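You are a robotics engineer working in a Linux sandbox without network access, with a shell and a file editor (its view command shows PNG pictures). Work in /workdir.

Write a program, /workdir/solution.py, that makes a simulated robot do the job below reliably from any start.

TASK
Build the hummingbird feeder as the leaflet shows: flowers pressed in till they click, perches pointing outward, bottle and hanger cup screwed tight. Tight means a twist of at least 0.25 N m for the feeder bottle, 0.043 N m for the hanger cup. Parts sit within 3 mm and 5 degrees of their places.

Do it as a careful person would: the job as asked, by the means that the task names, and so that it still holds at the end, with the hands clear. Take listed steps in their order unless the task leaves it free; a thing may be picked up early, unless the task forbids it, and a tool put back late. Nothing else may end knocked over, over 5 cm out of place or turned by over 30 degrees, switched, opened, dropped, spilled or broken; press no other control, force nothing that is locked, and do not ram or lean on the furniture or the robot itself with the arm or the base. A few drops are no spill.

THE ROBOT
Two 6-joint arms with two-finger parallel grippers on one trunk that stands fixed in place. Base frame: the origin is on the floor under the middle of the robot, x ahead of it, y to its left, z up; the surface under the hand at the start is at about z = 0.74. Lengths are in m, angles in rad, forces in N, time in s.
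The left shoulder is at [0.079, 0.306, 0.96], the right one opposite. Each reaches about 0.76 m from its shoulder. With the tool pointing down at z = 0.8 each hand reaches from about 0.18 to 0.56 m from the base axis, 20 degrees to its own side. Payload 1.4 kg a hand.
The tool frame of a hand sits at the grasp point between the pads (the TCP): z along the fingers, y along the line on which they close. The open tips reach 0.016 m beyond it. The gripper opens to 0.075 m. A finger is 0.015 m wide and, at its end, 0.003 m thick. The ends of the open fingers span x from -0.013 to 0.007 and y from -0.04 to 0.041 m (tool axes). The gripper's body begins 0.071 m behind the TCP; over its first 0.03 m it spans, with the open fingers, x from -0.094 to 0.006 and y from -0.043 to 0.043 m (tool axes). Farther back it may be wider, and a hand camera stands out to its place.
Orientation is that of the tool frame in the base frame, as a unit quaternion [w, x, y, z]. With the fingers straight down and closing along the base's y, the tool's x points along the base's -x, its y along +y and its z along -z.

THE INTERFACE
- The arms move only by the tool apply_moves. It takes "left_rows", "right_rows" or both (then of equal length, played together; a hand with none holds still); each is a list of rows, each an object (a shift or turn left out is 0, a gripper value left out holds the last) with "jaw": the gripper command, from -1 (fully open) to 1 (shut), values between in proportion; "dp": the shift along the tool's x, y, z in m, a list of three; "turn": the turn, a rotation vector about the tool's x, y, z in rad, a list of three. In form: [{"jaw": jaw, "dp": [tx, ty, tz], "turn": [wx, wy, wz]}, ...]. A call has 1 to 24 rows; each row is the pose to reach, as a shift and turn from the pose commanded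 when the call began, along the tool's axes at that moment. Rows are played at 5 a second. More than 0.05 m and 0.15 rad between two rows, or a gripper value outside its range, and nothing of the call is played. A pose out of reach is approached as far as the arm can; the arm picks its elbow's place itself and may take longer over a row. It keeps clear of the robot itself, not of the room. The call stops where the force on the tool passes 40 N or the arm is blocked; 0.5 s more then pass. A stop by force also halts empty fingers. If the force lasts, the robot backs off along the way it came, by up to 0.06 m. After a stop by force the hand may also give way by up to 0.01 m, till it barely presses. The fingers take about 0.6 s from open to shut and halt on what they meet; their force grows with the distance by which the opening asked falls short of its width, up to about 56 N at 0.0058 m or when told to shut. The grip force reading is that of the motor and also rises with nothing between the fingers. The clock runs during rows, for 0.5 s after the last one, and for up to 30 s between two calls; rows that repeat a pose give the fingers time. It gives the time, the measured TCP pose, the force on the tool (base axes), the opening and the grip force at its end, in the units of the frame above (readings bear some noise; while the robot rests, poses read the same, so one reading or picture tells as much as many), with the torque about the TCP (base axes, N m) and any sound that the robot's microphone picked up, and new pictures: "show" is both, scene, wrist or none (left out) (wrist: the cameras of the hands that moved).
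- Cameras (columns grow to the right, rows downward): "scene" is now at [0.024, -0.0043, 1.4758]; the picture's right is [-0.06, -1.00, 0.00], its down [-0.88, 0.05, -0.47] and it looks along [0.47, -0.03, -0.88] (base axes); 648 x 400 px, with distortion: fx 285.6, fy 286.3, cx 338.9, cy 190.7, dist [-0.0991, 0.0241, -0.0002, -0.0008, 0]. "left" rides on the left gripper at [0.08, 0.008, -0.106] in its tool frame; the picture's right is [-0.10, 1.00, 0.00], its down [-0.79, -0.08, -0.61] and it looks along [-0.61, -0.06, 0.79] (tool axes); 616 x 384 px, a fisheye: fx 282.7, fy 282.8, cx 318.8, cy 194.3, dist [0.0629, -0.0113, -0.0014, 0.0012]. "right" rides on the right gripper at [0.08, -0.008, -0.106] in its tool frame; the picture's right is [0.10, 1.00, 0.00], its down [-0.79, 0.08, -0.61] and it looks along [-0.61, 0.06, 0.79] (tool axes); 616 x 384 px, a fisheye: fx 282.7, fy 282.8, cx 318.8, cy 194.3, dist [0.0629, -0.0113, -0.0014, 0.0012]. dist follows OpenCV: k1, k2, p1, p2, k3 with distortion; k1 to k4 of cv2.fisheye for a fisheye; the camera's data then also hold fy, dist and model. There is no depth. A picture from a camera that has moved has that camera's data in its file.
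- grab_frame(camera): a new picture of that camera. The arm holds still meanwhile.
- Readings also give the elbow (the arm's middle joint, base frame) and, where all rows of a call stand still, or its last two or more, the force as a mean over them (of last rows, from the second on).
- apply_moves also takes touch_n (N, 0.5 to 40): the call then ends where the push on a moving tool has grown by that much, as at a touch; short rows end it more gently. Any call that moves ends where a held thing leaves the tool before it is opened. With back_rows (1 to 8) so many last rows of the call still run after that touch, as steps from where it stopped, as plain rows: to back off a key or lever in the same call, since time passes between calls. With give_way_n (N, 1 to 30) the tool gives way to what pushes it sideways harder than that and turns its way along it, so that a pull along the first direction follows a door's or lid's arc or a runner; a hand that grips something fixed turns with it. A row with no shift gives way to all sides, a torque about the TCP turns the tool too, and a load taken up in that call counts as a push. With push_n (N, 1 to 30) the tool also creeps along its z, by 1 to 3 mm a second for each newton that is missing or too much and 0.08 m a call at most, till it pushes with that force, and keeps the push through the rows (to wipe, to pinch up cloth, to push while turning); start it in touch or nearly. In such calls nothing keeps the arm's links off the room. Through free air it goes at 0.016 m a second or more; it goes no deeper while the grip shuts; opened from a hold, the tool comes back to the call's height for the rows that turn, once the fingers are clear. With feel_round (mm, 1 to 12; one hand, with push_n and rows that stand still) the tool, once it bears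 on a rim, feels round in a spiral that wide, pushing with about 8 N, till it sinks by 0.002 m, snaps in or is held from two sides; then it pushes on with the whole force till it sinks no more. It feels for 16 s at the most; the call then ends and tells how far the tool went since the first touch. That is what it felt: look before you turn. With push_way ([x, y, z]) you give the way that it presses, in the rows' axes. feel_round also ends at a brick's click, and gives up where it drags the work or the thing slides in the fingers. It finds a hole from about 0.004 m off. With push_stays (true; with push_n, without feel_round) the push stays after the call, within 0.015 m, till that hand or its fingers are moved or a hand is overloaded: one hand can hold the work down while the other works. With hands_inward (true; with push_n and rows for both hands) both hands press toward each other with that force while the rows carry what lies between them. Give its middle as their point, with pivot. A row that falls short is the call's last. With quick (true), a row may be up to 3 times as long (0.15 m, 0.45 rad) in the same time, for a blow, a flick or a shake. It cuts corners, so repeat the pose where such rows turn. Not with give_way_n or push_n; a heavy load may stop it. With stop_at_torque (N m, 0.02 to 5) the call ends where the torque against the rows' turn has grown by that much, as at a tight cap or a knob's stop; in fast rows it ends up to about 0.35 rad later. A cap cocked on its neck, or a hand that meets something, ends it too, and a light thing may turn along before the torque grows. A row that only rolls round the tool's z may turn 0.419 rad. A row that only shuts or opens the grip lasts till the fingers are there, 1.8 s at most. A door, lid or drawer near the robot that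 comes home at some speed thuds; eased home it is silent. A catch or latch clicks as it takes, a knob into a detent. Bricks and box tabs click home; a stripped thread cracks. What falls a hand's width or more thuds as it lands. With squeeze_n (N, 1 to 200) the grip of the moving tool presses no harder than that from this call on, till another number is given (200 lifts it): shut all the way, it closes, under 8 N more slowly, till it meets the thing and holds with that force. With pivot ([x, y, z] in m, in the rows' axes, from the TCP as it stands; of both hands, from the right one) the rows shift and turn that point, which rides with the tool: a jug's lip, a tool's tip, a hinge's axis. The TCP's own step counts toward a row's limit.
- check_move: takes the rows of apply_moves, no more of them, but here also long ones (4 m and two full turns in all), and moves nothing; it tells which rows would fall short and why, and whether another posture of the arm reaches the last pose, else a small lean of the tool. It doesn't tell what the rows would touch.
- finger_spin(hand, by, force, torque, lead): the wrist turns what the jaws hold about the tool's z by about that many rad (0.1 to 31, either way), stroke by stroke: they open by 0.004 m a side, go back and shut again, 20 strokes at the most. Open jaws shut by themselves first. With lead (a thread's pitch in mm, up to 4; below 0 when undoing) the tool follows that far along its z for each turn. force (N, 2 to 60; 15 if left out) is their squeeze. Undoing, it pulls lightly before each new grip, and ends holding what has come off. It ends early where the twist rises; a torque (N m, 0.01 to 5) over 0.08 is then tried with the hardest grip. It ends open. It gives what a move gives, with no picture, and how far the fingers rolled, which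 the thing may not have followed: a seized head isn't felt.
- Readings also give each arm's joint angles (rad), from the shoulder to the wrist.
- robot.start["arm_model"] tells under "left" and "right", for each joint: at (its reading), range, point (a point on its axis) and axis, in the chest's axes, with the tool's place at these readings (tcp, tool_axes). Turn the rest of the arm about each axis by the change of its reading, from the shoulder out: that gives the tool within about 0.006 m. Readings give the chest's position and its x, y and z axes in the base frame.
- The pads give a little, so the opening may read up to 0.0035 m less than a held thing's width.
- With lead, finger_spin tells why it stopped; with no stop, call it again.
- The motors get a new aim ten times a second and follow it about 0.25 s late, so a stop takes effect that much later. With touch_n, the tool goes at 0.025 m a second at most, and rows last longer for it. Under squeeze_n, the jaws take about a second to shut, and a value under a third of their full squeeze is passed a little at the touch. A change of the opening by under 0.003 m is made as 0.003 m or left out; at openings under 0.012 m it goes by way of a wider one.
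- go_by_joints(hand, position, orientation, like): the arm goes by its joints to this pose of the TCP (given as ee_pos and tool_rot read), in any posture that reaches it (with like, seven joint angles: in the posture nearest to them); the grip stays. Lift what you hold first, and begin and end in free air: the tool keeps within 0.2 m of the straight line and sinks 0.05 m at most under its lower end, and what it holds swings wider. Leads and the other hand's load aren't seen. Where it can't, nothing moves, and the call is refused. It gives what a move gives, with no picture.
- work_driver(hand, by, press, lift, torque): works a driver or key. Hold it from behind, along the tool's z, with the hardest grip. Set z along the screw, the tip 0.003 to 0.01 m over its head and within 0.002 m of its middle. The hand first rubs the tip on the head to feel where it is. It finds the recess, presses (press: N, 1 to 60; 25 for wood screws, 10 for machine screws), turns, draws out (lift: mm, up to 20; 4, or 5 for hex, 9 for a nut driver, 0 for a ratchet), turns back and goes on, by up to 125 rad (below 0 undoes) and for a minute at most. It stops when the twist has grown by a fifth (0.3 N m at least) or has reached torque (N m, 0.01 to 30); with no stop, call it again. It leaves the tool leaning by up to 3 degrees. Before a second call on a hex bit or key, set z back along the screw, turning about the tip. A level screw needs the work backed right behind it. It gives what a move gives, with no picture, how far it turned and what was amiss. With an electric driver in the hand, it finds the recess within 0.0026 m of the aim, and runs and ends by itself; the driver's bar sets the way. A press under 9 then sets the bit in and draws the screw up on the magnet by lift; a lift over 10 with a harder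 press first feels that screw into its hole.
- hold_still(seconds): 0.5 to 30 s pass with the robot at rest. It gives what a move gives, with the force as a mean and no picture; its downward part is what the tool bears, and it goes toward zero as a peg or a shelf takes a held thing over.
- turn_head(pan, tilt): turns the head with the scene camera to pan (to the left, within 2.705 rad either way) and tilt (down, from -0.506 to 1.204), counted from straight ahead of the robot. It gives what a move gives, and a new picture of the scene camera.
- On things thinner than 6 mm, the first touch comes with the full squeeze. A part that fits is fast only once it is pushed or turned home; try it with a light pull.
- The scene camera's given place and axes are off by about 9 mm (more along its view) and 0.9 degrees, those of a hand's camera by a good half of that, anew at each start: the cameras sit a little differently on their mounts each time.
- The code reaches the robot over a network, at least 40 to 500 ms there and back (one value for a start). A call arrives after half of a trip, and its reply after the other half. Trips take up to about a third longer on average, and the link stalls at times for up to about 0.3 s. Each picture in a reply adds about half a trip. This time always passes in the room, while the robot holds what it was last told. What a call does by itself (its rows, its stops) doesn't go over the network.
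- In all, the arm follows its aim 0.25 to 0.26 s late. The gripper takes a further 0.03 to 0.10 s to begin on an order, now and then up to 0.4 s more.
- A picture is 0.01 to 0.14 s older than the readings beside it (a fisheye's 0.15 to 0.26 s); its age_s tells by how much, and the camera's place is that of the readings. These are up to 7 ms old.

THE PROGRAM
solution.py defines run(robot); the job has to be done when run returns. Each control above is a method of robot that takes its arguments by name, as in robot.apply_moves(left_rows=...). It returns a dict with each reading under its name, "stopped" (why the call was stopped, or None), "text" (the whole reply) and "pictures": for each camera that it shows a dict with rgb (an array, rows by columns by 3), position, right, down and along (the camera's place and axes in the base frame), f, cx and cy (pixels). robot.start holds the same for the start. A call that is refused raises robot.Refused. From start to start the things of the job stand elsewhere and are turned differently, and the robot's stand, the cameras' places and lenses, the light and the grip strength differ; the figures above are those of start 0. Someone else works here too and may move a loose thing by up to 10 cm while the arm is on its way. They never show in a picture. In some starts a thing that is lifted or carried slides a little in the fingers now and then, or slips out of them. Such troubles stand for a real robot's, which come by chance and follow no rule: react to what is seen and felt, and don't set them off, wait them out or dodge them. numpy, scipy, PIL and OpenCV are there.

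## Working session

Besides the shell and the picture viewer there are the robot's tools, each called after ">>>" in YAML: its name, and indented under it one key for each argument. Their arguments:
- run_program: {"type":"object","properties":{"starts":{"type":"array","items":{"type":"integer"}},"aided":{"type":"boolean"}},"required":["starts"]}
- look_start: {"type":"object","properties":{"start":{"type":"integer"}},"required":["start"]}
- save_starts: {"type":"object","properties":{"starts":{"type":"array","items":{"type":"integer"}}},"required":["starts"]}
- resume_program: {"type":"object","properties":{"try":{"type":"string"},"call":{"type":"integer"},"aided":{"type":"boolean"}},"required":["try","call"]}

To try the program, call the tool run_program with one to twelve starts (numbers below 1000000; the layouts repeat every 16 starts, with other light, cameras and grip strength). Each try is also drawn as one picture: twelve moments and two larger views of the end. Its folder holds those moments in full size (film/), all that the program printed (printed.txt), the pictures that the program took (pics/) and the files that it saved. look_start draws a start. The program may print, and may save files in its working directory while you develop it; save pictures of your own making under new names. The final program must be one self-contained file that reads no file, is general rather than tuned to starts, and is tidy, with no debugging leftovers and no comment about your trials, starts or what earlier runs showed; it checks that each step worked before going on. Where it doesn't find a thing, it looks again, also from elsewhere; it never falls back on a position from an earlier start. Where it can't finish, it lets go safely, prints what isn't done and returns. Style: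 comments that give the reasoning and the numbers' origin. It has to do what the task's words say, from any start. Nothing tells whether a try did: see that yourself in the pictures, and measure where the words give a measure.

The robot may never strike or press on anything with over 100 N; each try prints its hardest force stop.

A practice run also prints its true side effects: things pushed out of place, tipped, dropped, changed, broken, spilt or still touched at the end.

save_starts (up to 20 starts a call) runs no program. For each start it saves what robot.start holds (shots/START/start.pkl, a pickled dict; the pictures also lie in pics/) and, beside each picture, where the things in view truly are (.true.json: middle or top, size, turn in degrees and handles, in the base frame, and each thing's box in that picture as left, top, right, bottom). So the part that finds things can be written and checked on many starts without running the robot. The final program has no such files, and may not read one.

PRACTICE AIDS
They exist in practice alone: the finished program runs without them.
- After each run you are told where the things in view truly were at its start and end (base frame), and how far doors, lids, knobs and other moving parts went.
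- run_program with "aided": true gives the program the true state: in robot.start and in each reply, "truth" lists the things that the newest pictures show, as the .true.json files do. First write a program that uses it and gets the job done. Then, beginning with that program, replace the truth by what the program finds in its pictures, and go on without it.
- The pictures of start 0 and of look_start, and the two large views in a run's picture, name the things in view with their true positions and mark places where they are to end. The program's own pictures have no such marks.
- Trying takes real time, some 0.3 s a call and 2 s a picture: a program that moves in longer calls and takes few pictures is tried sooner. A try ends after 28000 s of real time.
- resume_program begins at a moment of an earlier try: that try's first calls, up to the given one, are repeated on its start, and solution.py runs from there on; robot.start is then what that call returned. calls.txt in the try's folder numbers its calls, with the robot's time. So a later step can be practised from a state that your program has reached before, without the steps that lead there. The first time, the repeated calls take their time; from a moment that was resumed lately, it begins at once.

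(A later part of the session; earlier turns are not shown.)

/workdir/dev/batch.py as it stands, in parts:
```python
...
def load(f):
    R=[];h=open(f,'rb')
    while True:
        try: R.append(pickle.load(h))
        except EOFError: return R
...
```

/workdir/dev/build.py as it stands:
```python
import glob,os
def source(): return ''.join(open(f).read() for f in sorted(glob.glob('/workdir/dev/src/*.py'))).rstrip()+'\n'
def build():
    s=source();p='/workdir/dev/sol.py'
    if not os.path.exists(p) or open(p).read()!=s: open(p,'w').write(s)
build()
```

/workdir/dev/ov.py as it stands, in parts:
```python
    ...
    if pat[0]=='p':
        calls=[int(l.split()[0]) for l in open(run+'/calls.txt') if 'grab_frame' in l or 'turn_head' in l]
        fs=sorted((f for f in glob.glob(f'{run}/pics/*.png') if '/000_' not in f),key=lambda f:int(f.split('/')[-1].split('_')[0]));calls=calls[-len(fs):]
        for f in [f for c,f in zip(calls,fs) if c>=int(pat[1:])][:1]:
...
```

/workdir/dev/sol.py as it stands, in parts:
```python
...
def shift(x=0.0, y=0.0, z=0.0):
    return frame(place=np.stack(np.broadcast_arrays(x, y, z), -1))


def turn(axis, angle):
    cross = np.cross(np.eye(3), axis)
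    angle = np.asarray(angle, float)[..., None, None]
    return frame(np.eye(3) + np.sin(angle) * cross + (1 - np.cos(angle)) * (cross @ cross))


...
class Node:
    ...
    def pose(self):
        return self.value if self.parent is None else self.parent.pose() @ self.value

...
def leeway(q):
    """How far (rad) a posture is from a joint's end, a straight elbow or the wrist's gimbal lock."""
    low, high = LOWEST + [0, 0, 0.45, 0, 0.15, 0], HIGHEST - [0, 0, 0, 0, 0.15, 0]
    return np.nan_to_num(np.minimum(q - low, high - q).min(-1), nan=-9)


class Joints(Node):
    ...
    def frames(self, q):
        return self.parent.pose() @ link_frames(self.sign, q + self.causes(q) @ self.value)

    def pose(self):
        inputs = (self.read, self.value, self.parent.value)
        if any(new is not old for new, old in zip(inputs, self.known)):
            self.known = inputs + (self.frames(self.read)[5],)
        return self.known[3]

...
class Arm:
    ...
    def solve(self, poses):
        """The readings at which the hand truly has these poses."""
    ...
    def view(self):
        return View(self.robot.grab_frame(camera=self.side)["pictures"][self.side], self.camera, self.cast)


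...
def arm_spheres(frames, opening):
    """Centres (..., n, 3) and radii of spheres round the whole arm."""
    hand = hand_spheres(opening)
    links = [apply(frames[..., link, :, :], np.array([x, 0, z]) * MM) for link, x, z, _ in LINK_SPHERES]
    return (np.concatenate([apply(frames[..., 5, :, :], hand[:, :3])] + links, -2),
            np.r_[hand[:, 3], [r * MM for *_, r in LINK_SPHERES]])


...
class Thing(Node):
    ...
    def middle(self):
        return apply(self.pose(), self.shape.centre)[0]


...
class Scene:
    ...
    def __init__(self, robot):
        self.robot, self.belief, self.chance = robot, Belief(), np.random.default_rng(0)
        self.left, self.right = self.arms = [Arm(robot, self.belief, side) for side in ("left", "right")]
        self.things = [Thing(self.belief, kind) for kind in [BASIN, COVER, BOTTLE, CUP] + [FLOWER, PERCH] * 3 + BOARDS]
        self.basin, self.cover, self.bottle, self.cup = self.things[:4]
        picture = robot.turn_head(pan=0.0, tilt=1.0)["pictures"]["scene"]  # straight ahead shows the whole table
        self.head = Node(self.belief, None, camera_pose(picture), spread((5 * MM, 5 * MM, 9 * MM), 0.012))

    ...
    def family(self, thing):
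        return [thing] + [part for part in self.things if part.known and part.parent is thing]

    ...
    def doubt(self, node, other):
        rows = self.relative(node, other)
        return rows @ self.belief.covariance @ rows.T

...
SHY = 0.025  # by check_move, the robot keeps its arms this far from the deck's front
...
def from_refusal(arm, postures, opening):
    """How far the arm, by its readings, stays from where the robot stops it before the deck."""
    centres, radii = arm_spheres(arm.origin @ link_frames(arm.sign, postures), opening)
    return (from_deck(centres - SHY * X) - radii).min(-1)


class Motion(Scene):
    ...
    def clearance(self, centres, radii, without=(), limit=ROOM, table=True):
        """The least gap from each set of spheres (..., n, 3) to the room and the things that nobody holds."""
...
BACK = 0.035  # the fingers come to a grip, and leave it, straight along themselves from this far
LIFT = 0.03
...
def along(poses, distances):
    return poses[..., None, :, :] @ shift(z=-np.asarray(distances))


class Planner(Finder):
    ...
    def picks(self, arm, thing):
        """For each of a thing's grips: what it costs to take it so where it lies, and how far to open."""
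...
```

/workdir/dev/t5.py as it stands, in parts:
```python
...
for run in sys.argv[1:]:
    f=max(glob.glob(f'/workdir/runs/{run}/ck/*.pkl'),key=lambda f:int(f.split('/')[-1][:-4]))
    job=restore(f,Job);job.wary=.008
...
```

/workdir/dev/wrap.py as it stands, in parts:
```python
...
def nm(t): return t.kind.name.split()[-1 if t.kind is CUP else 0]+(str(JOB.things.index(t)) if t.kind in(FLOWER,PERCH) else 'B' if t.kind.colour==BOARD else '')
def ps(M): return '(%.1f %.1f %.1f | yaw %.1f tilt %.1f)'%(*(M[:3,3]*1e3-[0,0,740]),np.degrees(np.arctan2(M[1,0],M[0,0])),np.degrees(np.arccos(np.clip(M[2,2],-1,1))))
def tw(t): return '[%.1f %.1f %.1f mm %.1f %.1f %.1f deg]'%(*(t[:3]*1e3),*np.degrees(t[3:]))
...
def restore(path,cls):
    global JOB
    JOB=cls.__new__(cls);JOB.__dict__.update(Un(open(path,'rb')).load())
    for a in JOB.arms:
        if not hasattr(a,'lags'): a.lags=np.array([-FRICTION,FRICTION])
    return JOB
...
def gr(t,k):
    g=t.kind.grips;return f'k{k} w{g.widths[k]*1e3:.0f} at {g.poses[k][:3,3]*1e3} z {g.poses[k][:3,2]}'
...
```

```bash
cd /workdir; grep -E "^\[(53[89]|5[45][0-9]|56[0-6])\]" runs/020*/log.txt | cut -c1-190; python dev/ov.py 020 539-566 728-739
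```

```text
[538] obs R perch7 ok sup 0.90 n 129 rel [-0.8 0.0 0.3 mm 0.1 -0.5 -0.2 deg] own 0.8 0.0s
[538] <take width 13.3 grip off [-2.4 -0.0 1.3 mm 0.3 0.3 0.2 deg]
[538] CHECKPOINT held perch 1 t=1057 cpu=48
[538] <fetch None
[538] >insert right seat [65.   0.   3.4] basin (378.5 37.6 1.4 | yaw -49.3 tilt 0.1)
[542] obs R basin ok sup 0.62 0.83 n 382 rel [5.7 0.1 0.3 mm -0.3 -0.2 -0.1 deg] own 5.6 0.7s
[544] obs R basin ok sup 0.88 n 361 rel [-1.3 -0.1 -0.0 mm -0.0 0.0 0.1 deg] own 0.6 0.3s
[544] obs R perch7 ok sup 0.72 0.76 n 126 rel [0.1 -0.0 0.1 mm -0.1 -0.0 0.0 deg] own 0.2 0.1s
[544] <watch 1/1 in basin (66.7 -0.2 27.0 | yaw 0.3 tilt 0.2) sd [0.4 0.2 0.3 mm 0.2 0.3 0.2 deg]
[548] settle r ok 4 [-1.7 0.2 -1.8 mm -0.2 0.1 -0.3 deg] -> [-0.3 0.2 0.8 mm 0.1 -0.1 -0.0 deg]
[549] obs R basin ok sup 0.89 n 353 rel [-0.9 -0.3 0.3 mm -0.1 0.1 0.1 deg] own 0.3 0.3s
[549] obs R perch7 ok sup 0.76 0.77 n 127 rel [0.1 0.0 0.1 mm -0.0 -0.1 -0.0 deg] own 0.1 0.1s
[549] <watch 1/1 in basin (66.3 -0.0 24.2 | yaw -0.1 tilt 0.1) sd [0.3 0.1 0.3 mm 0.2 0.3 0.2 deg]
[550] settle r ok 1 [-1.3 0.0 -1.0 mm 0.1 0.1 0.1 deg] -> [0.2 -0.0 0.8 mm 0.1 -0.0 0.0 deg]
[551] settle r ok 1 [0.2 -0.0 -2.3 mm 0.1 -0.0 0.0 deg] -> [-0.1 -0.3 0.2 mm 0.1 -0.0 0.1 deg]
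[555] settle r NO 4 [-0.1 -0.3 -2.9 mm 0.1 -0.0 0.1 deg] -> [-0.3 -2.0 -1.6 mm -0.3 0.0 -0.0 deg]
[559] settle r NO 4 [-0.3 -2.0 -4.7 mm -0.3 0.0 -0.0 deg] -> [-0.5 -1.8 -4.2 mm -0.4 0.0 -0.0 deg]
[560] obs R basin ok sup 0.88 n 346 rel [-0.4 0.3 -1.2 mm -0.1 -0.0 0.1 deg] own 0.2 0.3s
[560] obs R perch7 ok sup 0.71 0.74 n 125 rel [0.0 -0.0 0.0 mm 0.0 -0.0 0.0 deg] own 0.1 0.1s
[560] <watch 1/1 in basin (65.9 1.4 19.2 | yaw -0.1 tilt 0.4) sd [0.3 0.1 0.3 mm 0.2 0.3 0.1 deg]
[561] <press [-0. -0. -8.] z 61.1 F [1.0, -0.2, 8.6] w 13.3
[562] <press [ -0.  -0. -14.] z 59.4 F [0.0, 0.4, 13.2] w 13.3
[566] obs R basin ok sup 0.65 0.63 n 532 rel [-0.3 -0.0 1.6 mm -0.1 0.1 0.2 deg] own 0.4 0.7s
[566] obs R perch7 NO sup 0.00 0.00 0.00 0.00 0.00 0.00 0.00 0.00 0.00 0.00 0.00 0.00 n 120 rel [0.0 0.0 0.0 mm 0.0 0.0 0.0 deg] own 0.0 0.4s
[566] <watch 0/1 in basin (65.7 2.2 20.2 | yaw -0.0 tilt 0.7) sd [1.5 1.5 1.5 mm 2.3 2.3 2.3 deg]
[566] FAILED the perch is not on its seat
13
```

View /workdir/tmp/a.png

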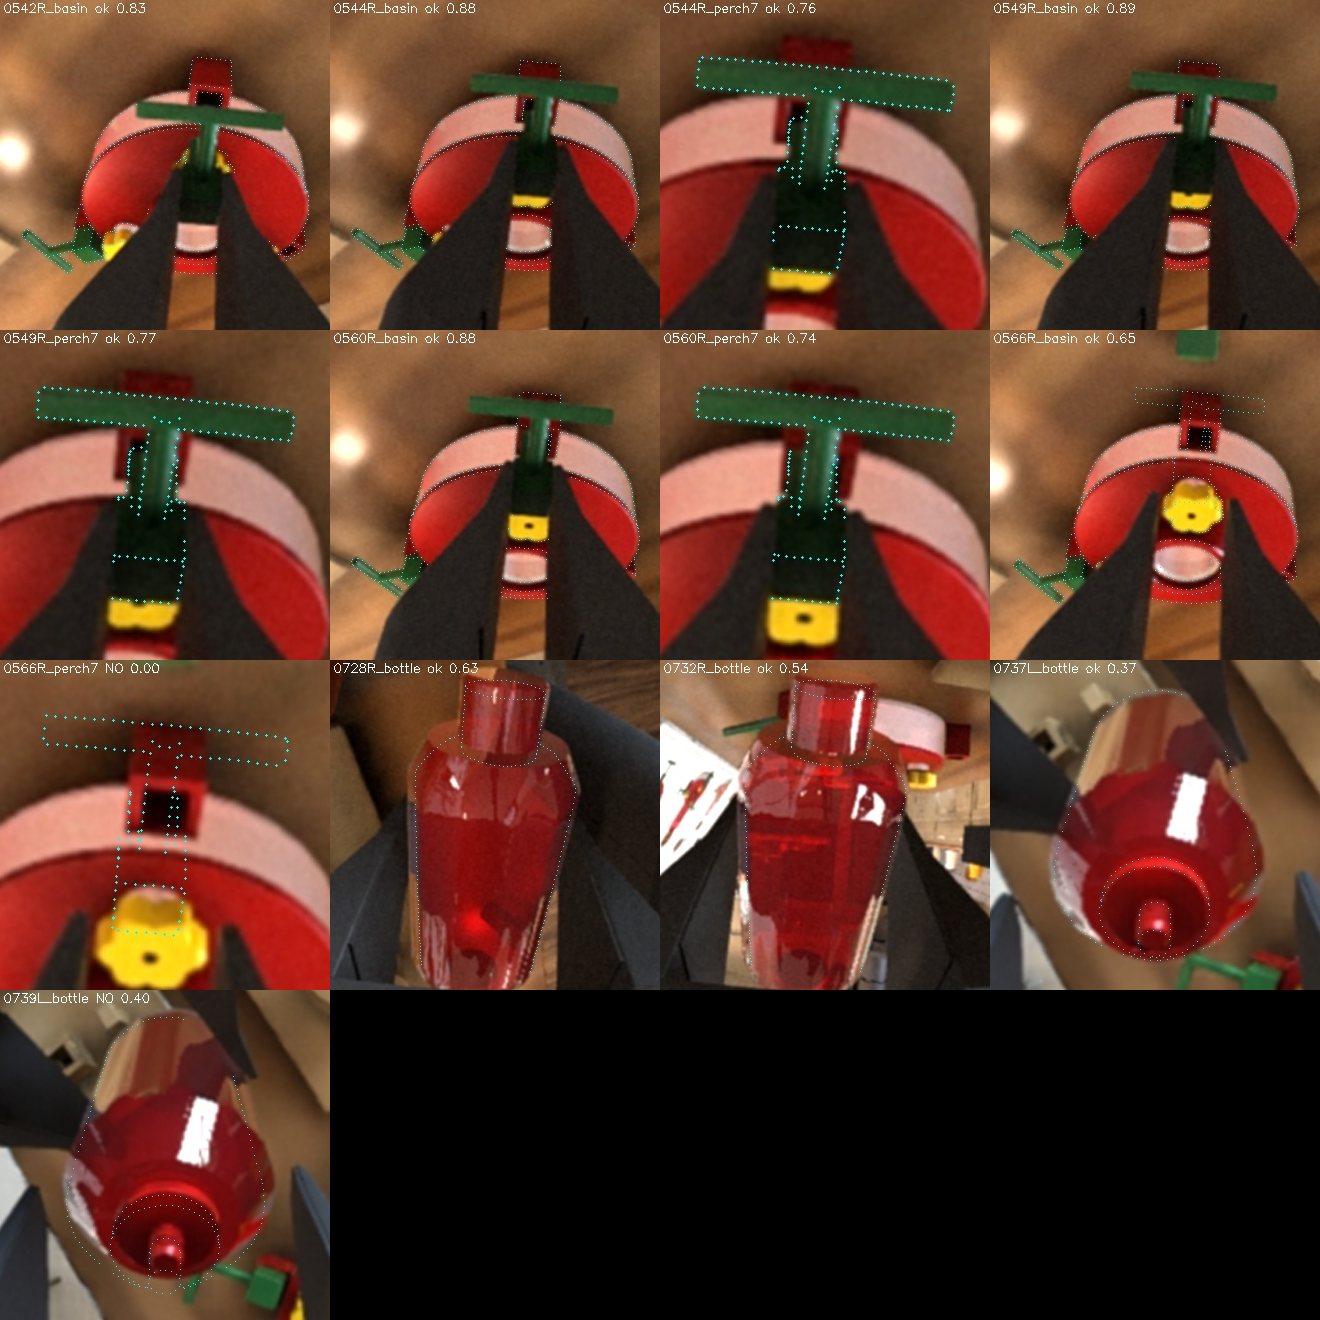

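```bash
cd /workdir; cat > dev/zoom.py <<'E'
import sys,glob,cv2,numpy as np
# zoom.py RUN x0 y0 x1 y1 scale call...
run=glob.glob('/workdir/runs/'+sys.argv[1].replace(':','_start')+('' if ':' in sys.argv[1] else '_*'))[0]
x0,y0,x1,y1,z=map(float,sys.argv[2:7]);ims=[]
calls=[int(l.split()[0]) for l in open(run+'/calls.txt') if 'grab_frame' in l or 'turn_head' in l]
fs=sorted((f for f in glob.glob(f'{run}/pics/*.png') if '/000_' not in f),key=lambda f:int(f.split('/')[-1].split('_')[0]));calls=calls[-len(fs):]
for c in sys.argv[7:]:
    f=[f for k,f in zip(calls,fs) if k>=int(c)][0]
    im=cv2.imread(f)[int(y0):int(y1),int(x0):int(x1)];im=(255*(im/255.)**.6).astype(np.uint8)
    im=cv2.resize(im,None,fx=z,fy=z,interpolation=cv2.INTER_CUBIC);cv2.putText(im,c,(3,12),0,.45,(255,255,255),1);ims.append(im)
cv2.imwrite('/workdir/tmp/a.png',np.hstack(ims))
E
python dev/zoom.py 020 270 90 380 240 4 549 560 566; python - <<'E'
import pickle,numpy as np
np.set_printoptions(precision=1,suppress=True,linewidth=200)
f=open('/workdir/runs/020_start11/fr.pkl','rb')
while 1:
    try: r=pickle.load(f)
    except EOFError: break
    if 545<=r['n']<=563: print(r['n'],'daim',(r['aims'][-1]-r['a0'])*1e3,'dq',(r['q']-r['q0'])*1e3,'lag',(r['aims'][-1]-r['q'])*1e3,r['F'])
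E
grep -E "^\[(6[3-9][0-9]|700)\]" runs/020*/log.txt | grep -E "watch|press|settle r NO" | cut -c1-170
```

```text
545 daim [ 12.    1.3   0.5  -8.4 -17.7  12.4] dq [ 6.3  8.4  0.2 -1.4 -3.9 11.2] lag [ 0.7 10.8 -2.3 -8.8 -9.   0.2] [-2.2, -1.4, 0.5]
546 daim [ -1.2 -27.3 -11.1   8.1  15.8  -8.9] dq [-2.2 -0.9 -5.3  2.9  3.7 -5.3] lag [  1.7 -15.6  -8.   -3.6   3.1  -3.5] [0.5, -0.3, -0.3]
547 daim [ -2.2  16.4   6.   -5.2 -16.6   3.2] dq [ 0.   1.   0.4 -5.8 -6.8  1.1] lag [-0.5 -0.2 -2.5 -3.  -6.7 -1.4] [0.6, 0.5, -0.5]
548 daim [ 0.   1.   0.4 11.9 15.1  1.1] dq [-1.3  0.1 -0.4  4.5  3.3 -0.9] lag [ 0.9  0.7 -1.6  4.4  5.1  0.6] [0.1, -0.5, -0.7]
550 daim [  5.8  16.3  -0.4 -13.5 -16.3  -0.9] dq [ 4.4  2.9  2.1 -4.9 -1.6  1.4] lag [ 2.3 14.  -4.2 -4.2 -9.6 -1.7] [-1.5, -1.6, -0.3]
551 daim [-2.8  5.6  2.1 -6.9  7.1  1.4] dq [-1.2  5.6  0.3 -5.3  0.1 -0.3] lag [ 0.7 14.1 -2.4 -5.8 -2.6  0. ] [0.1, -0.6, 0.0]
552 daim [-1.2  6.4 10.4 -5.7  0.1 -0.3] dq [-1.5  2.3  1.5 -8.6  0.  -0.2] lag [ 1.  18.2  6.5 -3.  -2.4 -0. ] [0.0, -1.5, 2.9]
553 daim [ 4.5 -1.6  3.4  2.2  0.  -0.2] dq [ 2.7 -1.5  2.   0.1 -0.1  1.7] lag [ 2.8 18.   7.9 -0.9 -2.4 -2. ] [-0.1, -0.4, 1.3]
554 daim [-3.3 -0.7  1.2  0.1 -0.1 -6. ] dq [-1.   0.6 -1.3 -0.9  0.2 -3.2] lag [ 0.5 16.8 10.4  0.1 -2.6 -4.7] [0.7, 0.5, 3.3]
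555 daim [-1.   3.1 -0.3  6.8  0.2  4.5] dq [-0.2 -2.8  5.7 -5.4  0.2  0.6] lag [-0.3 22.6  4.4 12.3 -2.6 -0.8] [2.3, 0.8, 4.1]
556 daim [ -0.2   1.    5.5 -22.8   0.2   0.6] dq [-1.1 -1.1  2.4 -2.8 -0.1 -0.2] lag [ 0.6 24.7  7.4 -7.7 -2.3 -0. ] [1.2, 0.8, 4.6]
557 daim [-1.1  1.6  2.4 -2.2 -0.1 -0.2] dq [-0.3  0.7 -0.4  0.2  0.1 -0.1] lag [ -0.2  25.7  10.2 -10.1  -2.5  -0.2] [0.9, -0.2, 5.6]
558 daim [-0.3  3.1  1.8 -1.1  0.1 -0.1] dq [-0.2 -0.4  1.4 -0.7 -0.4  0.5] lag [ -0.3  29.1  10.6 -10.5  -2.   -0.8] [0.0, -0.8, 4.7]
559 daim [-0.2  2.4  1.  -0.9 -0.4  0.5] dq [ 0.5  0.3 -0.1 -0.   0.3 -0.6] lag [ -1.   31.2  11.8 -11.4  -2.8   0.3] [-0.1, 1.3, 4.9]
561 daim [ 1.3 13.9 10.1  9.7 -5.2 -0.6] dq [-0.6 -1.1  3.9 -3.7 -0.2  0.1] lag [ 1.  46.2 18.   2.1 -7.7 -0.4] [1.0, -0.2, 8.6]
562 daim [-0.  32.1 21.8 -4.1 -4.2  0.2] dq [ 1.3  2.9  1.8 -2.4 -1.8 -0.3] lag [ -0.4  75.4  37.9   0.4 -10.2   0.1] [0.0, 0.4, 13.2]
563 daim [ -0.1 -74.6 -40.   -1.2   7.8  -0.4] dq [ 0.5 -7.  -0.2  2.6  1.7  0.3] lag [-0.9  7.8 -1.9 -3.4 -4.1 -0.5] [-1.8, -1.4, 1.6]
[646] <watch 1/1 in basin (65.4 -0.7 27.2 | yaw -0.3 tilt 0.2) sd [0.4 0.1 0.3 mm 0.2 0.2 0.2 deg]
[649] <watch 1/1 in basin (64.9 -0.4 25.1 | yaw 0.0 tilt 0.2) sd [0.3 0.1 0.3 mm 0.2 0.2 0.2 deg]
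[653] settle r NO 4 [0.1 0.5 -1.9 mm 0.2 0.1 -0.0 deg] -> [-0.5 1.3 0.4 mm 0.4 0.3 0.2 deg]
[657] settle r NO 4 [-0.5 1.3 -2.8 mm 0.4 0.3 0.2 deg] -> [0.2 -1.6 -1.3 mm -0.4 0.1 0.1 deg]
[661] settle r NO 4 [0.2 -1.6 -4.5 mm -0.4 0.1 0.1 deg] -> [-0.2 -2.2 -3.8 mm -0.4 0.1 -0.0 deg]
[662] <watch 1/1 in basin (65.4 1.9 21.9 | yaw 0.0 tilt 0.4) sd [0.3 0.1 0.3 mm 0.2 0.2 0.2 deg]
[669] <watch 2/2 in basin (64.5 2.5 28.8 | yaw -0.2 tilt 0.8) sd [0.2 0.1 0.2 mm 0.2 0.2 0.1 deg]
[674] <watch 2/2 in basin (65.2 -0.1 24.3 | yaw 0.1 tilt 0.4) sd [0.2 0.1 0.1 mm 0.2 0.1 0.1 deg]
[678] settle r NO 4 [-0.2 0.1 -4.3 mm -0.3 0.2 -0.1 deg] -> [0.7 -0.2 -1.5 mm -0.3 -0.0 -0.0 deg]
[682] settle r NO 4 [0.7 -0.2 -4.6 mm -0.3 -0.0 -0.0 deg] -> [-0.1 -0.6 -0.2 mm -0.1 0.1 0.0 deg]
[687] settle r NO 4 [-0.2 0.1 -3.7 mm 0.1 0.1 0.0 deg] -> [-0.3 0.6 0.6 mm 0.1 0.2 -0.0 deg]
[693] <watch 2/2 in basin (66.7 -0.3 5.2 | yaw -1.2 tilt 1.0) sd [1.9 1.4 1.1 mm 1.0 0.5 0.8 deg]
[694] <press [-0. -0. -8.] z 44.8 F [0.5, -0.8, 6.5] w 13.3
[695] <press [ -0.  -0. -14.] z 43.2 F [0.4, -0.2, 11.4] w 13.3
[700] <watch 2/2 in basin (66.6 -1.3 3.5 | yaw -0.9 tilt 0.6) sd [0.2 0.2 0.2 mm 0.3 0.2 0.2 deg]
```

View /workdir/tmp/a.png

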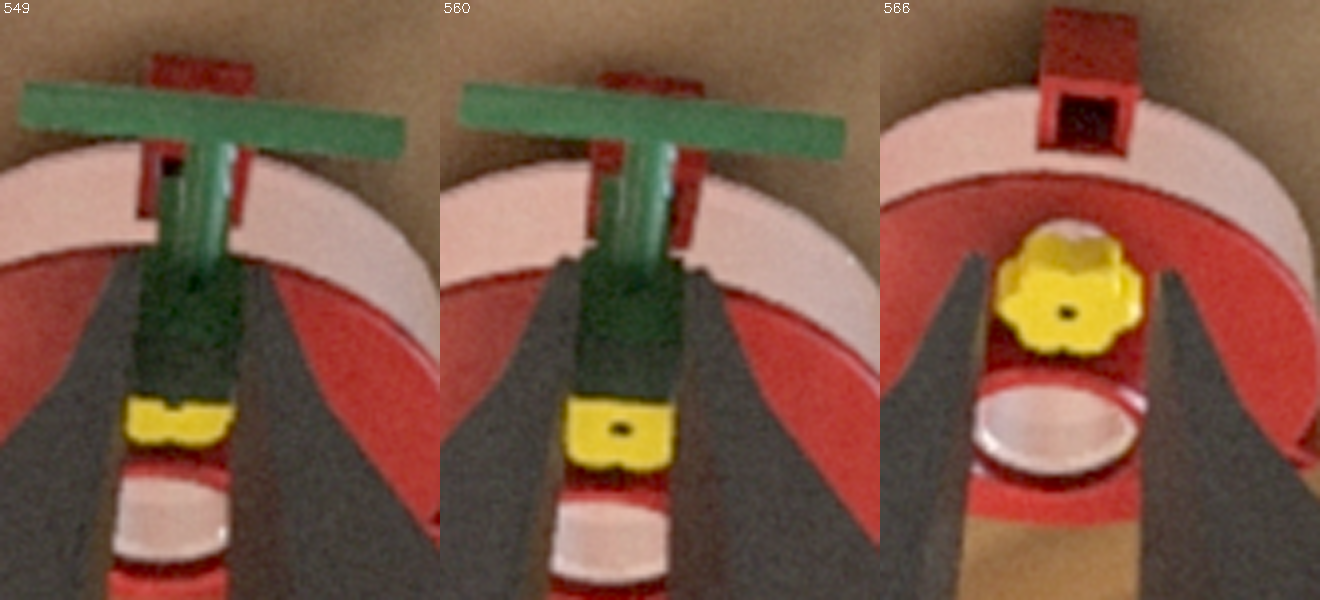

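```bash
cd /workdir; grep -E "^\[(49[5-9]|5[012][0-9])\]" runs/020*/log.txt | grep -E "watch|press|settle r NO" | cut -c1-150; grep -h "<watch" runs/01[4-9]*/log.txt | tail -0; cd tmp/m; cat > /workdir/dev/t6.py <<'E'
from wrap import *
import wrap,glob
for f in sys.argv[1:]:
    job=restore(f,Job);print(f)
    for t in job.family(job.basin)[1:]:
        M=t.value;a=np.arctan2(M[1,3],M[0,3]);a=round(a/(2*np.pi/3))*2*np.pi/3
        print('  ',nm(t),ps(shift(z=.74)@turn(Z,-a)@M),tw(np.sqrt(abs(np.diag(job.doubt(t,job.basin))))))
E
OMP_NUM_THREADS=1 python /workdir/dev/t6.py /workdir/runs/020_start11/ck/{524,700}.pkl; python /workdir/dev/zoom.py 020 120 0 520 300 1.6 524 700
```

```text
[500] <watch 1/1 in basin (-32.0 58.1 30.2 | yaw 120.0 tilt 0.2) sd [0.4 0.1 0.3 mm 0.2 0.2 0.2 deg]
[505] <watch 1/1 in basin (-33.0 56.2 25.8 | yaw 119.9 tilt 0.4) sd [0.3 0.1 0.3 mm 0.2 0.2 0.2 deg]
[518] <watch 1/1 in basin (-32.8 57.3 4.6 | yaw 119.8 tilt 0.6) sd [0.3 0.1 0.3 mm 0.2 0.2 0.2 deg]
[519] <press [-0. -0. -8.] z 42.2 F [-1.4, -0.5, 5.6] w 13.3
[520] <press [ -0.  -0. -14.] z 40.1 F [0.3, 0.4, 11.8] w 13.3
[524] <watch 1/1 in basin (-32.5 56.0 3.2 | yaw 120.3 tilt 1.2) sd [0.8 0.2 0.7 mm 0.4 0.3 0.2 deg]
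/workdir/runs/020_start11/ck/524.pkl
   cover (0.5 -0.1 26.1 | yaw 120.0 tilt 0.3) [0.0 0.0 0.0 mm 0.0 0.0 0.1 deg]
   flower4 (42.3 -1.6 20.9 | yaw 149.4 tilt 0.8) [0.3 0.2 0.1 mm 0.6 0.5 0.7 deg]
   flower6 (39.4 -0.5 19.2 | yaw -59.4 tilt 1.9) [0.1 0.1 0.0 mm 0.2 0.2 0.2 deg]
   flower8 (39.6 -0.1 19.4 | yaw -120.1 tilt 0.9) [0.1 0.1 0.1 mm 0.2 0.2 0.2 deg]
   perch9 (64.8 0.2 3.2 | yaw 0.3 tilt 1.2) [0.8 0.2 0.7 mm 0.4 0.3 0.2 deg]
/workdir/runs/020_start11/ck/700.pkl
   cover (0.4 -0.0 26.1 | yaw 120.0 tilt 0.3) [0.0 0.0 0.0 mm 0.0 0.0 0.1 deg]
   flower4 (41.3 -0.8 20.3 | yaw 148.3 tilt 0.9) [0.1 0.1 0.0 mm 0.3 0.3 0.2 deg]
   flower6 (39.4 -0.5 19.3 | yaw -59.4 tilt 1.9) [0.1 0.1 0.0 mm 0.2 0.2 0.1 deg]
   perch7 (66.6 -1.3 3.5 | yaw -0.9 tilt 0.6) [0.2 0.2 0.2 mm 0.3 0.2 0.2 deg]
   flower8 (39.6 -0.1 19.5 | yaw -120.1 tilt 0.6) [0.1 0.1 0.0 mm 0.2 0.2 0.1 deg]
   perch9 (64.8 -0.1 3.2 | yaw 0.1 tilt 1.1) [0.1 0.1 0.1 mm 0.2 0.1 0.1 deg]
```

View /workdir/tmp/a.png

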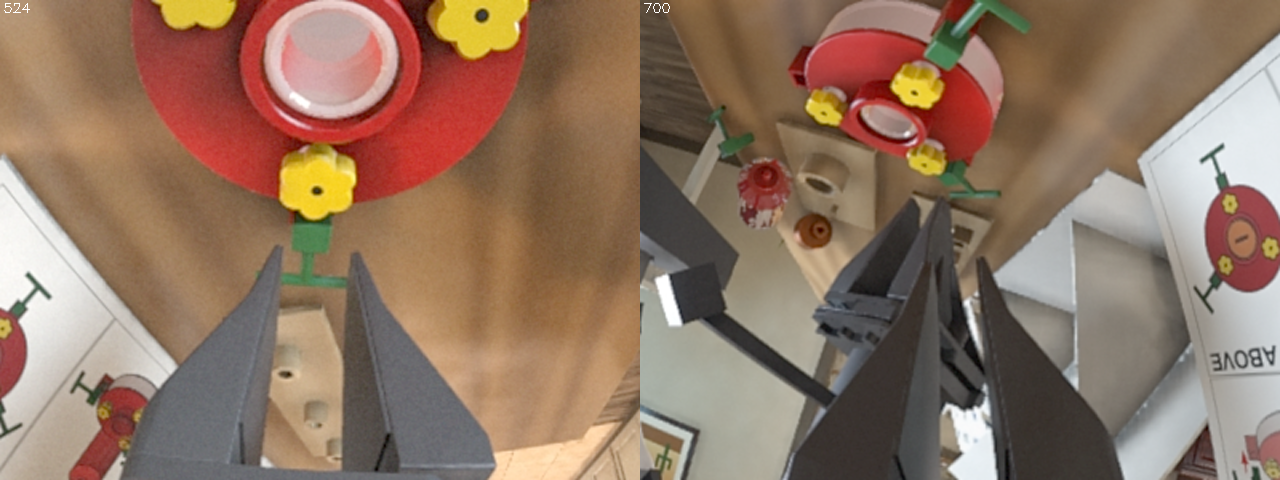

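```bash
cd /workdir; ls runs/020_start11/film | tr '\n' ' '; cat dev/body.py; cd tmp/m; OMP_NUM_THREADS=1 python /workdir/dev/body.py 2>&1 | tail -40 | cut -c1-150
```

```text
00_529s.png 01_588s.png 02_657s.png 03_732s.png 04_801s.png 05_874s.png 06_1021s.png 07_1114s.png 08_1303s.png 09_1362s.png 10_1364s.png 11_1413s.png import sys;sys.path.insert(0,'/workdir/dev')
import build,pickle,re
from sol import *
np.set_printoptions(precision=3,suppress=True,linewidth=200)
D=pickle.load(open('/workdir/runs/016_start11/probe.pkl','rb'))
st=pickle.load(open('/workdir/shots/11/start.pkl','rb'));ql=np.delete(np.array(st['left_joint angles']),2)
O={1:shift(.06,-.3,.92),-1:shift(.06,.3,.92)}
B=[];A=[]
for d in D:
    m=re.search(r'\(row (\d+): ([^;]*); short by ([\d.]+) m and ([\d.]+)',d['text'])
    if not m: continue
    k=int(m[1])-4
    if k<1 or float(m[3])>.0205 or float(m[4])>.003: continue
    P=shift(float(m[3]))@d['poses'][k];q=joints_for(1,inverse(O[1])@P)
    (B if 'body' in m[2] else A).append(q)
B=np.array(B);A=np.array(A)
FL=O[-1]@link_frames(-1,ql)
if __name__=='__main__':
    print(len(B),len(A))
    F=O[1]@link_frames(1,B);c,r=arm_spheres(F,.075);x,y,z=np.moveaxis(c,-1,0)
    g=np.linalg.norm(np.maximum([x-DECK[0],abs(y)-DECK[1],z-DECK[2]],0),axis=0)-r
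    nf=2*len(FINGER_SPHERES)
    for i in np.argsort(g.min(1))[::3]:
        k=g[i].argmin();print('%.0f'%(g[i,k]*1e3),k-nf,c[i,k],'tcp',F[i,5,:3,3],'x',F[i,5,:3,0],'z',F[i,5,:3,2])
    F=O[1]@link_frames(1,A);c,r=arm_spheres(F,.075);c2,r2=arm_spheres(FL,.075)
    print(np.sort([gaps(ci,r,c2,r2).min()*1e3 for ci in c]).round())
-2 15 [ 0.162 -0.429  0.949] tcp [ 0.268 -0.414  0.774] x [0.423 0.902 0.085] z [ 0.437 -0.121 -0.891]
0 19 [0.172 0.04  0.916] tcp [0.196 0.119 0.794] x [-0.668  0.198  0.717] z [-0.296  0.813 -0.501]
4 12 [ 0.176 -0.155  0.952] tcp [ 0.248 -0.238  0.897] x [-0.04  -0.88   0.474] z [ 0.643 -0.386 -0.662]
5 19 [ 0.176 -0.415  0.856] tcp [ 0.274 -0.346  0.769] x [-0.81  -0.504 -0.298] z [ 0.224  0.204 -0.953]
5 19 [ 0.177 -0.398  0.819] tcp [ 0.312 -0.411  0.761] x [-0.841 -0.417 -0.345] z [ 0.514 -0.418 -0.749]
7 19 [ 0.053 -0.442  0.934] tcp [ 0.187 -0.416  0.88 ] x [-0.777  0.63   0.001] z [ 0.561  0.692 -0.456]
7 19 [ 0.168 -0.263  0.95 ] tcp [ 0.196 -0.175  0.836] x [-0.802  0.033  0.596] z [-0.358  0.773 -0.524]
8 19 [ 0.18  -0.335  0.864] tcp [ 0.289 -0.397  0.787] x [-0.703  0.621 -0.348] z [ 0.399 -0.061 -0.915]
9 19 [ 0.148 -0.158  0.961] tcp [ 0.204 -0.226  0.843] x [-0.639  0.769 -0.   ] z [ 0. -0. -1.]
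10 19 [ 0.182 -0.35   0.835] tcp [ 0.32  -0.385  0.798] x [-0.701  0.379 -0.604] z [ 0.648 -0.016 -0.762]
11 19 [ 0.183 -0.352  0.805] tcp [ 0.245 -0.483  0.778] x [-0.859  0.343 -0.38 ] z [-0.113 -0.851 -0.513]
12 19 [ 0.095 -0.449  0.914] tcp [ 0.17  -0.471  0.789] x [-0.994  0.014  0.109] z [-0.11  -0.177 -0.978]
12 -81 [ 0.168 -0.204  0.865] tcp [ 0.247 -0.254  0.812] x [ 0.411 -0.912 -0.   ] z [ 0.  0. -1.]
12 19 [ 0.115 -0.336  0.964] tcp [ 0.198 -0.308  0.846] x [-0.947 -0.322 -0.   ] z [ 0.  0. -1.]
13 -75 [ 0.16  -0.332  0.772] tcp [ 0.191 -0.35   0.751] x [ 0.404  0.869 -0.287] z [-0.773  0.155 -0.616]
14 19 [ 0.186 -0.01   0.864] tcp [0.28  0.01  0.752] x [-0.696  0.644  0.319] z [ 0.276  0.649 -0.709]
15 19 [ 0.187 -0.326  0.865] tcp [ 0.271 -0.419  0.788] x [-0.305  0.909 -0.285] z [ 0.487 -0.109 -0.867]
15 19 [ 0.172 -0.396  0.957] tcp [ 0.148 -0.462  0.828] x [-0.477  0.802  0.359] z [-0.556  0.04  -0.83 ]
17 -81 [ 0.173 -0.259  0.863] tcp [ 0.252 -0.3    0.802] x [ 0.787 -0.601  0.14 ] z [-0.226 -0.492 -0.841]
19 27 [ 0.212 -0.101  0.855] tcp [ 0.412 -0.079  0.767] x [ 0.224 -0.904  0.363] z [ 0.918  0.07  -0.39 ]
19 -81 [ 0.175 -0.127  0.856] tcp [ 0.215 -0.116  0.757] x [ 0.164 -0.592 -0.789] z [-0.373  0.703 -0.605]
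20 19 [ 0.191 -0.416  0.902] tcp [ 0.225 -0.335  0.784] x [-0.385 -0.923 -0.   ] z [ 0.  0. -1.]
20 -147 [ 0.166 -0.395  0.844] tcp [ 0.188 -0.431  0.837] x [-0.783 -0.395  0.48 ] z [-0.579  0.181 -0.795]
20 -76 [ 0.176 -0.403  0.856] tcp [ 0.205 -0.377  0.793] x [-0.903  0.147 -0.405] z [ 0.296  0.894 -0.336]
21 -76 [ 0.176 -0.417  0.846] tcp [ 0.179 -0.469  0.793] x [-0.992 -0.123 -0.   ] z [ 0.  0. -1.]
21 -5 [ 0.176 -0.416  0.863] tcp [ 0.248 -0.377  0.81 ] x [ 0.378  0.926 -0.   ] z [-0. -0. -1.]
22 -81 [ 0.177 -0.305  0.844] tcp [ 0.235 -0.379  0.791] x [ 0.078 -0.997 -0.   ] z [-0.  0. -1.]
22 -76 [ 0.177 -0.189  0.849] tcp [ 0.226 -0.207  0.796] x [-0.296 -0.955 -0.   ] z [ 0.  0. -1.]
22 -81 [ 0.178 -0.242  0.827] tcp [ 0.246 -0.307  0.774] x [ 0.228 -0.974 -0.   ] z [ 0.  0. -1.]
23 -81 [ 0.178 -0.287  0.823] tcp [ 0.247 -0.351  0.77 ] x [ 0.236 -0.972 -0.   ] z [ 0.  0. -1.]
23 -76 [ 0.178 -0.33   0.811] tcp [ 0.225 -0.353  0.758] x [-0.386 -0.923 -0.   ] z [-0.  0. -1.]
23 -76 [ 0.179 -0.296  0.853] tcp [ 0.228 -0.313  0.8  ] x [-0.267 -0.964 -0.   ] z [ 0.  0. -1.]
24 -81 [ 0.18  -0.255  0.832] tcp [ 0.258 -0.314  0.787] x [ 0.275 -0.962  0.002] z [ 0.135  0.036 -0.99 ]
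25 -81 [ 0.181 -0.133  0.845] tcp [ 0.244 -0.114  0.76 ] x [ 0.643 -0.523 -0.559] z [-0.395  0.399 -0.828]
26 -81 [ 0.181 -0.203  0.827] tcp [ 0.269 -0.237  0.774] x [ 0.586 -0.81  -0.   ] z [-0.  0. -1.]
26 -76 [ 0.178 -0.426  0.815] tcp [ 0.224 -0.45   0.762] x [-0.412 -0.911 -0.   ] z [ 0.  0. -1.]
29 -81 [ 0.184 -0.083  0.811] tcp [ 0.277 -0.099  0.758] x [ 0.511 -0.787 -0.347] z [ 0.171  0.489 -0.856]
30 -1 [ 0.178 -0.434  0.84 ] tcp [ 0.22  -0.463  0.787] x [ 0.623  0.782 -0.   ] z [-0. -0. -1.]
31 -6 [ 0.18  -0.432  0.808] tcp [ 0.27  -0.382  0.774] x [0.717 0.563 0.41 ] z [-0.049  0.628 -0.777]
[-28. -15. -14.  -8.  -8.  -8.  -4.  -3.  -1.   2.   2.   3.   3.   4.   5.   5.   5.   5.   6.   8.   8.   9.  10.  10.  11.  12.  12.  14.  17.  19.
```

View /workdir/runs/020_start11/film.png

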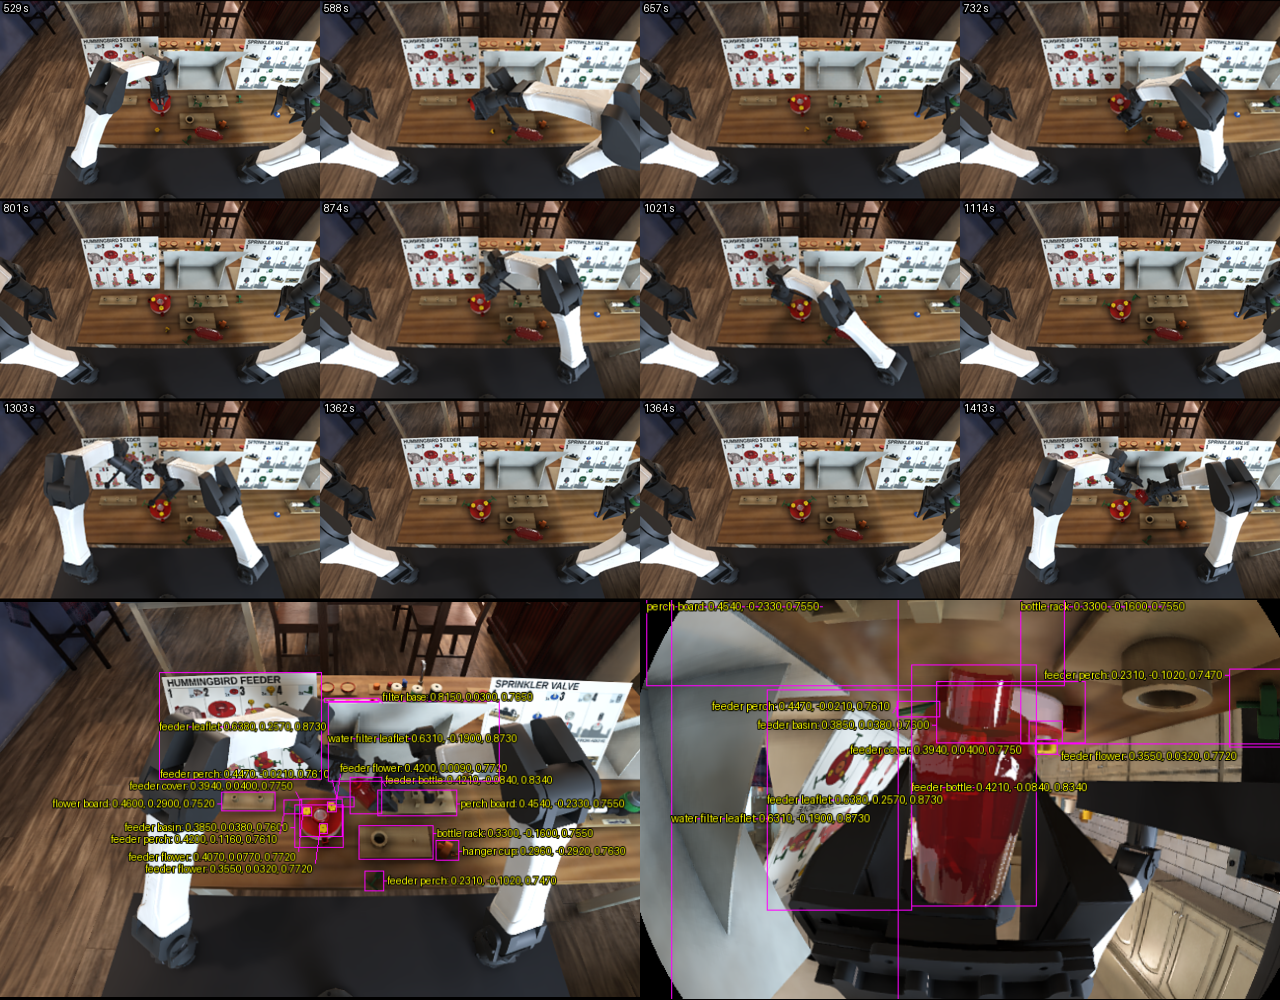

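```bash
cd /workdir; cat > dev/t7.py <<'E'
from wrap import *
import wrap,glob
def why(job,th):
    g=th.kind.grips;print(nm(th),ps(th.pose()),'mid',th.middle())
    for arm in job.arms:
        poses=th.pose()@g.poses
        Q=arm.solve(np.concatenate([along(poses,[0,.012,BACK]),(shift(z=LIFT)@poses)[:,None]],1));lw=leeway(Q).min(-1);out=[]
        for k in np.flatnonzero(lw>-.0):
            op=min(g.widths[k]+.009,.075);c,r=arm_spheres(arm.joints.frames(Q[k]),op)
            cl=job.clearance(c,r,[th],.02).min();rf=from_refusal(arm,Q[k],op).min(-1)+SHY
            if cl>-.002: out.append((rf,cl,lw[k],k))
        for rf,cl,l,k in sorted(out,reverse=True)[:5]: print('  ',arm.side,'deck %.0f clear %.1f lee %.2f'%(rf*1e3,cl*1e3,l),gr(th,k),'tool z',poses[k][:3,2],'x',poses[k][:3,0])
if __name__=='__main__':
  for f in sys.argv[1:]:
    job=restore(f,Job);job.wary=.008
    for th in job.things[1:10]:
        if th.parent is None and th.known and min(job.picks(a,th)[0].min() for a in job.arms)>99: why(job,th)
E
cd tmp/m; OMP_NUM_THREADS=1 python /workdir/dev/t7.py /workdir/runs/020_start11/ck/700.pkl $(ls /workdir/runs/013_start8/ck/*.pkl | tail -1) | cut -c1-200
```

```text
perch5 (231.8 -120.0 2.2 | yaw 139.9 tilt 36.5) mid [ 0.215 -0.106  0.747]
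   right deck 39 clear 3.6 lee 0.02 k14 w13 at [-8.5    0.    30.278] z [ 0.966  0.    -0.259] tool z [-0.479  0.397 -0.783] x [ 0.588 -0.516 -0.622]
   right deck 37 clear 6.9 lee 0.03 k52 w13 at [-7.949  0.    33.666] z [ 0.966  0.    -0.259] tool z [-0.479  0.397 -0.783] x [ 0.588 -0.516 -0.622]
   right deck 14 clear 8.2 lee 0.29 k16 w13 at [-7.621  0.    32.4  ] z [ 0.866  0.    -0.5  ] tool z [-0.31   0.25  -0.917] x [ 0.692 -0.602 -0.398]
   right deck 12 clear 6.1 lee 0.30 k54 w13 at [-6.92  0.   36.15] z [ 0.866  0.    -0.5  ] tool z [-0.31   0.25  -0.917] x [ 0.692 -0.602 -0.398]
```

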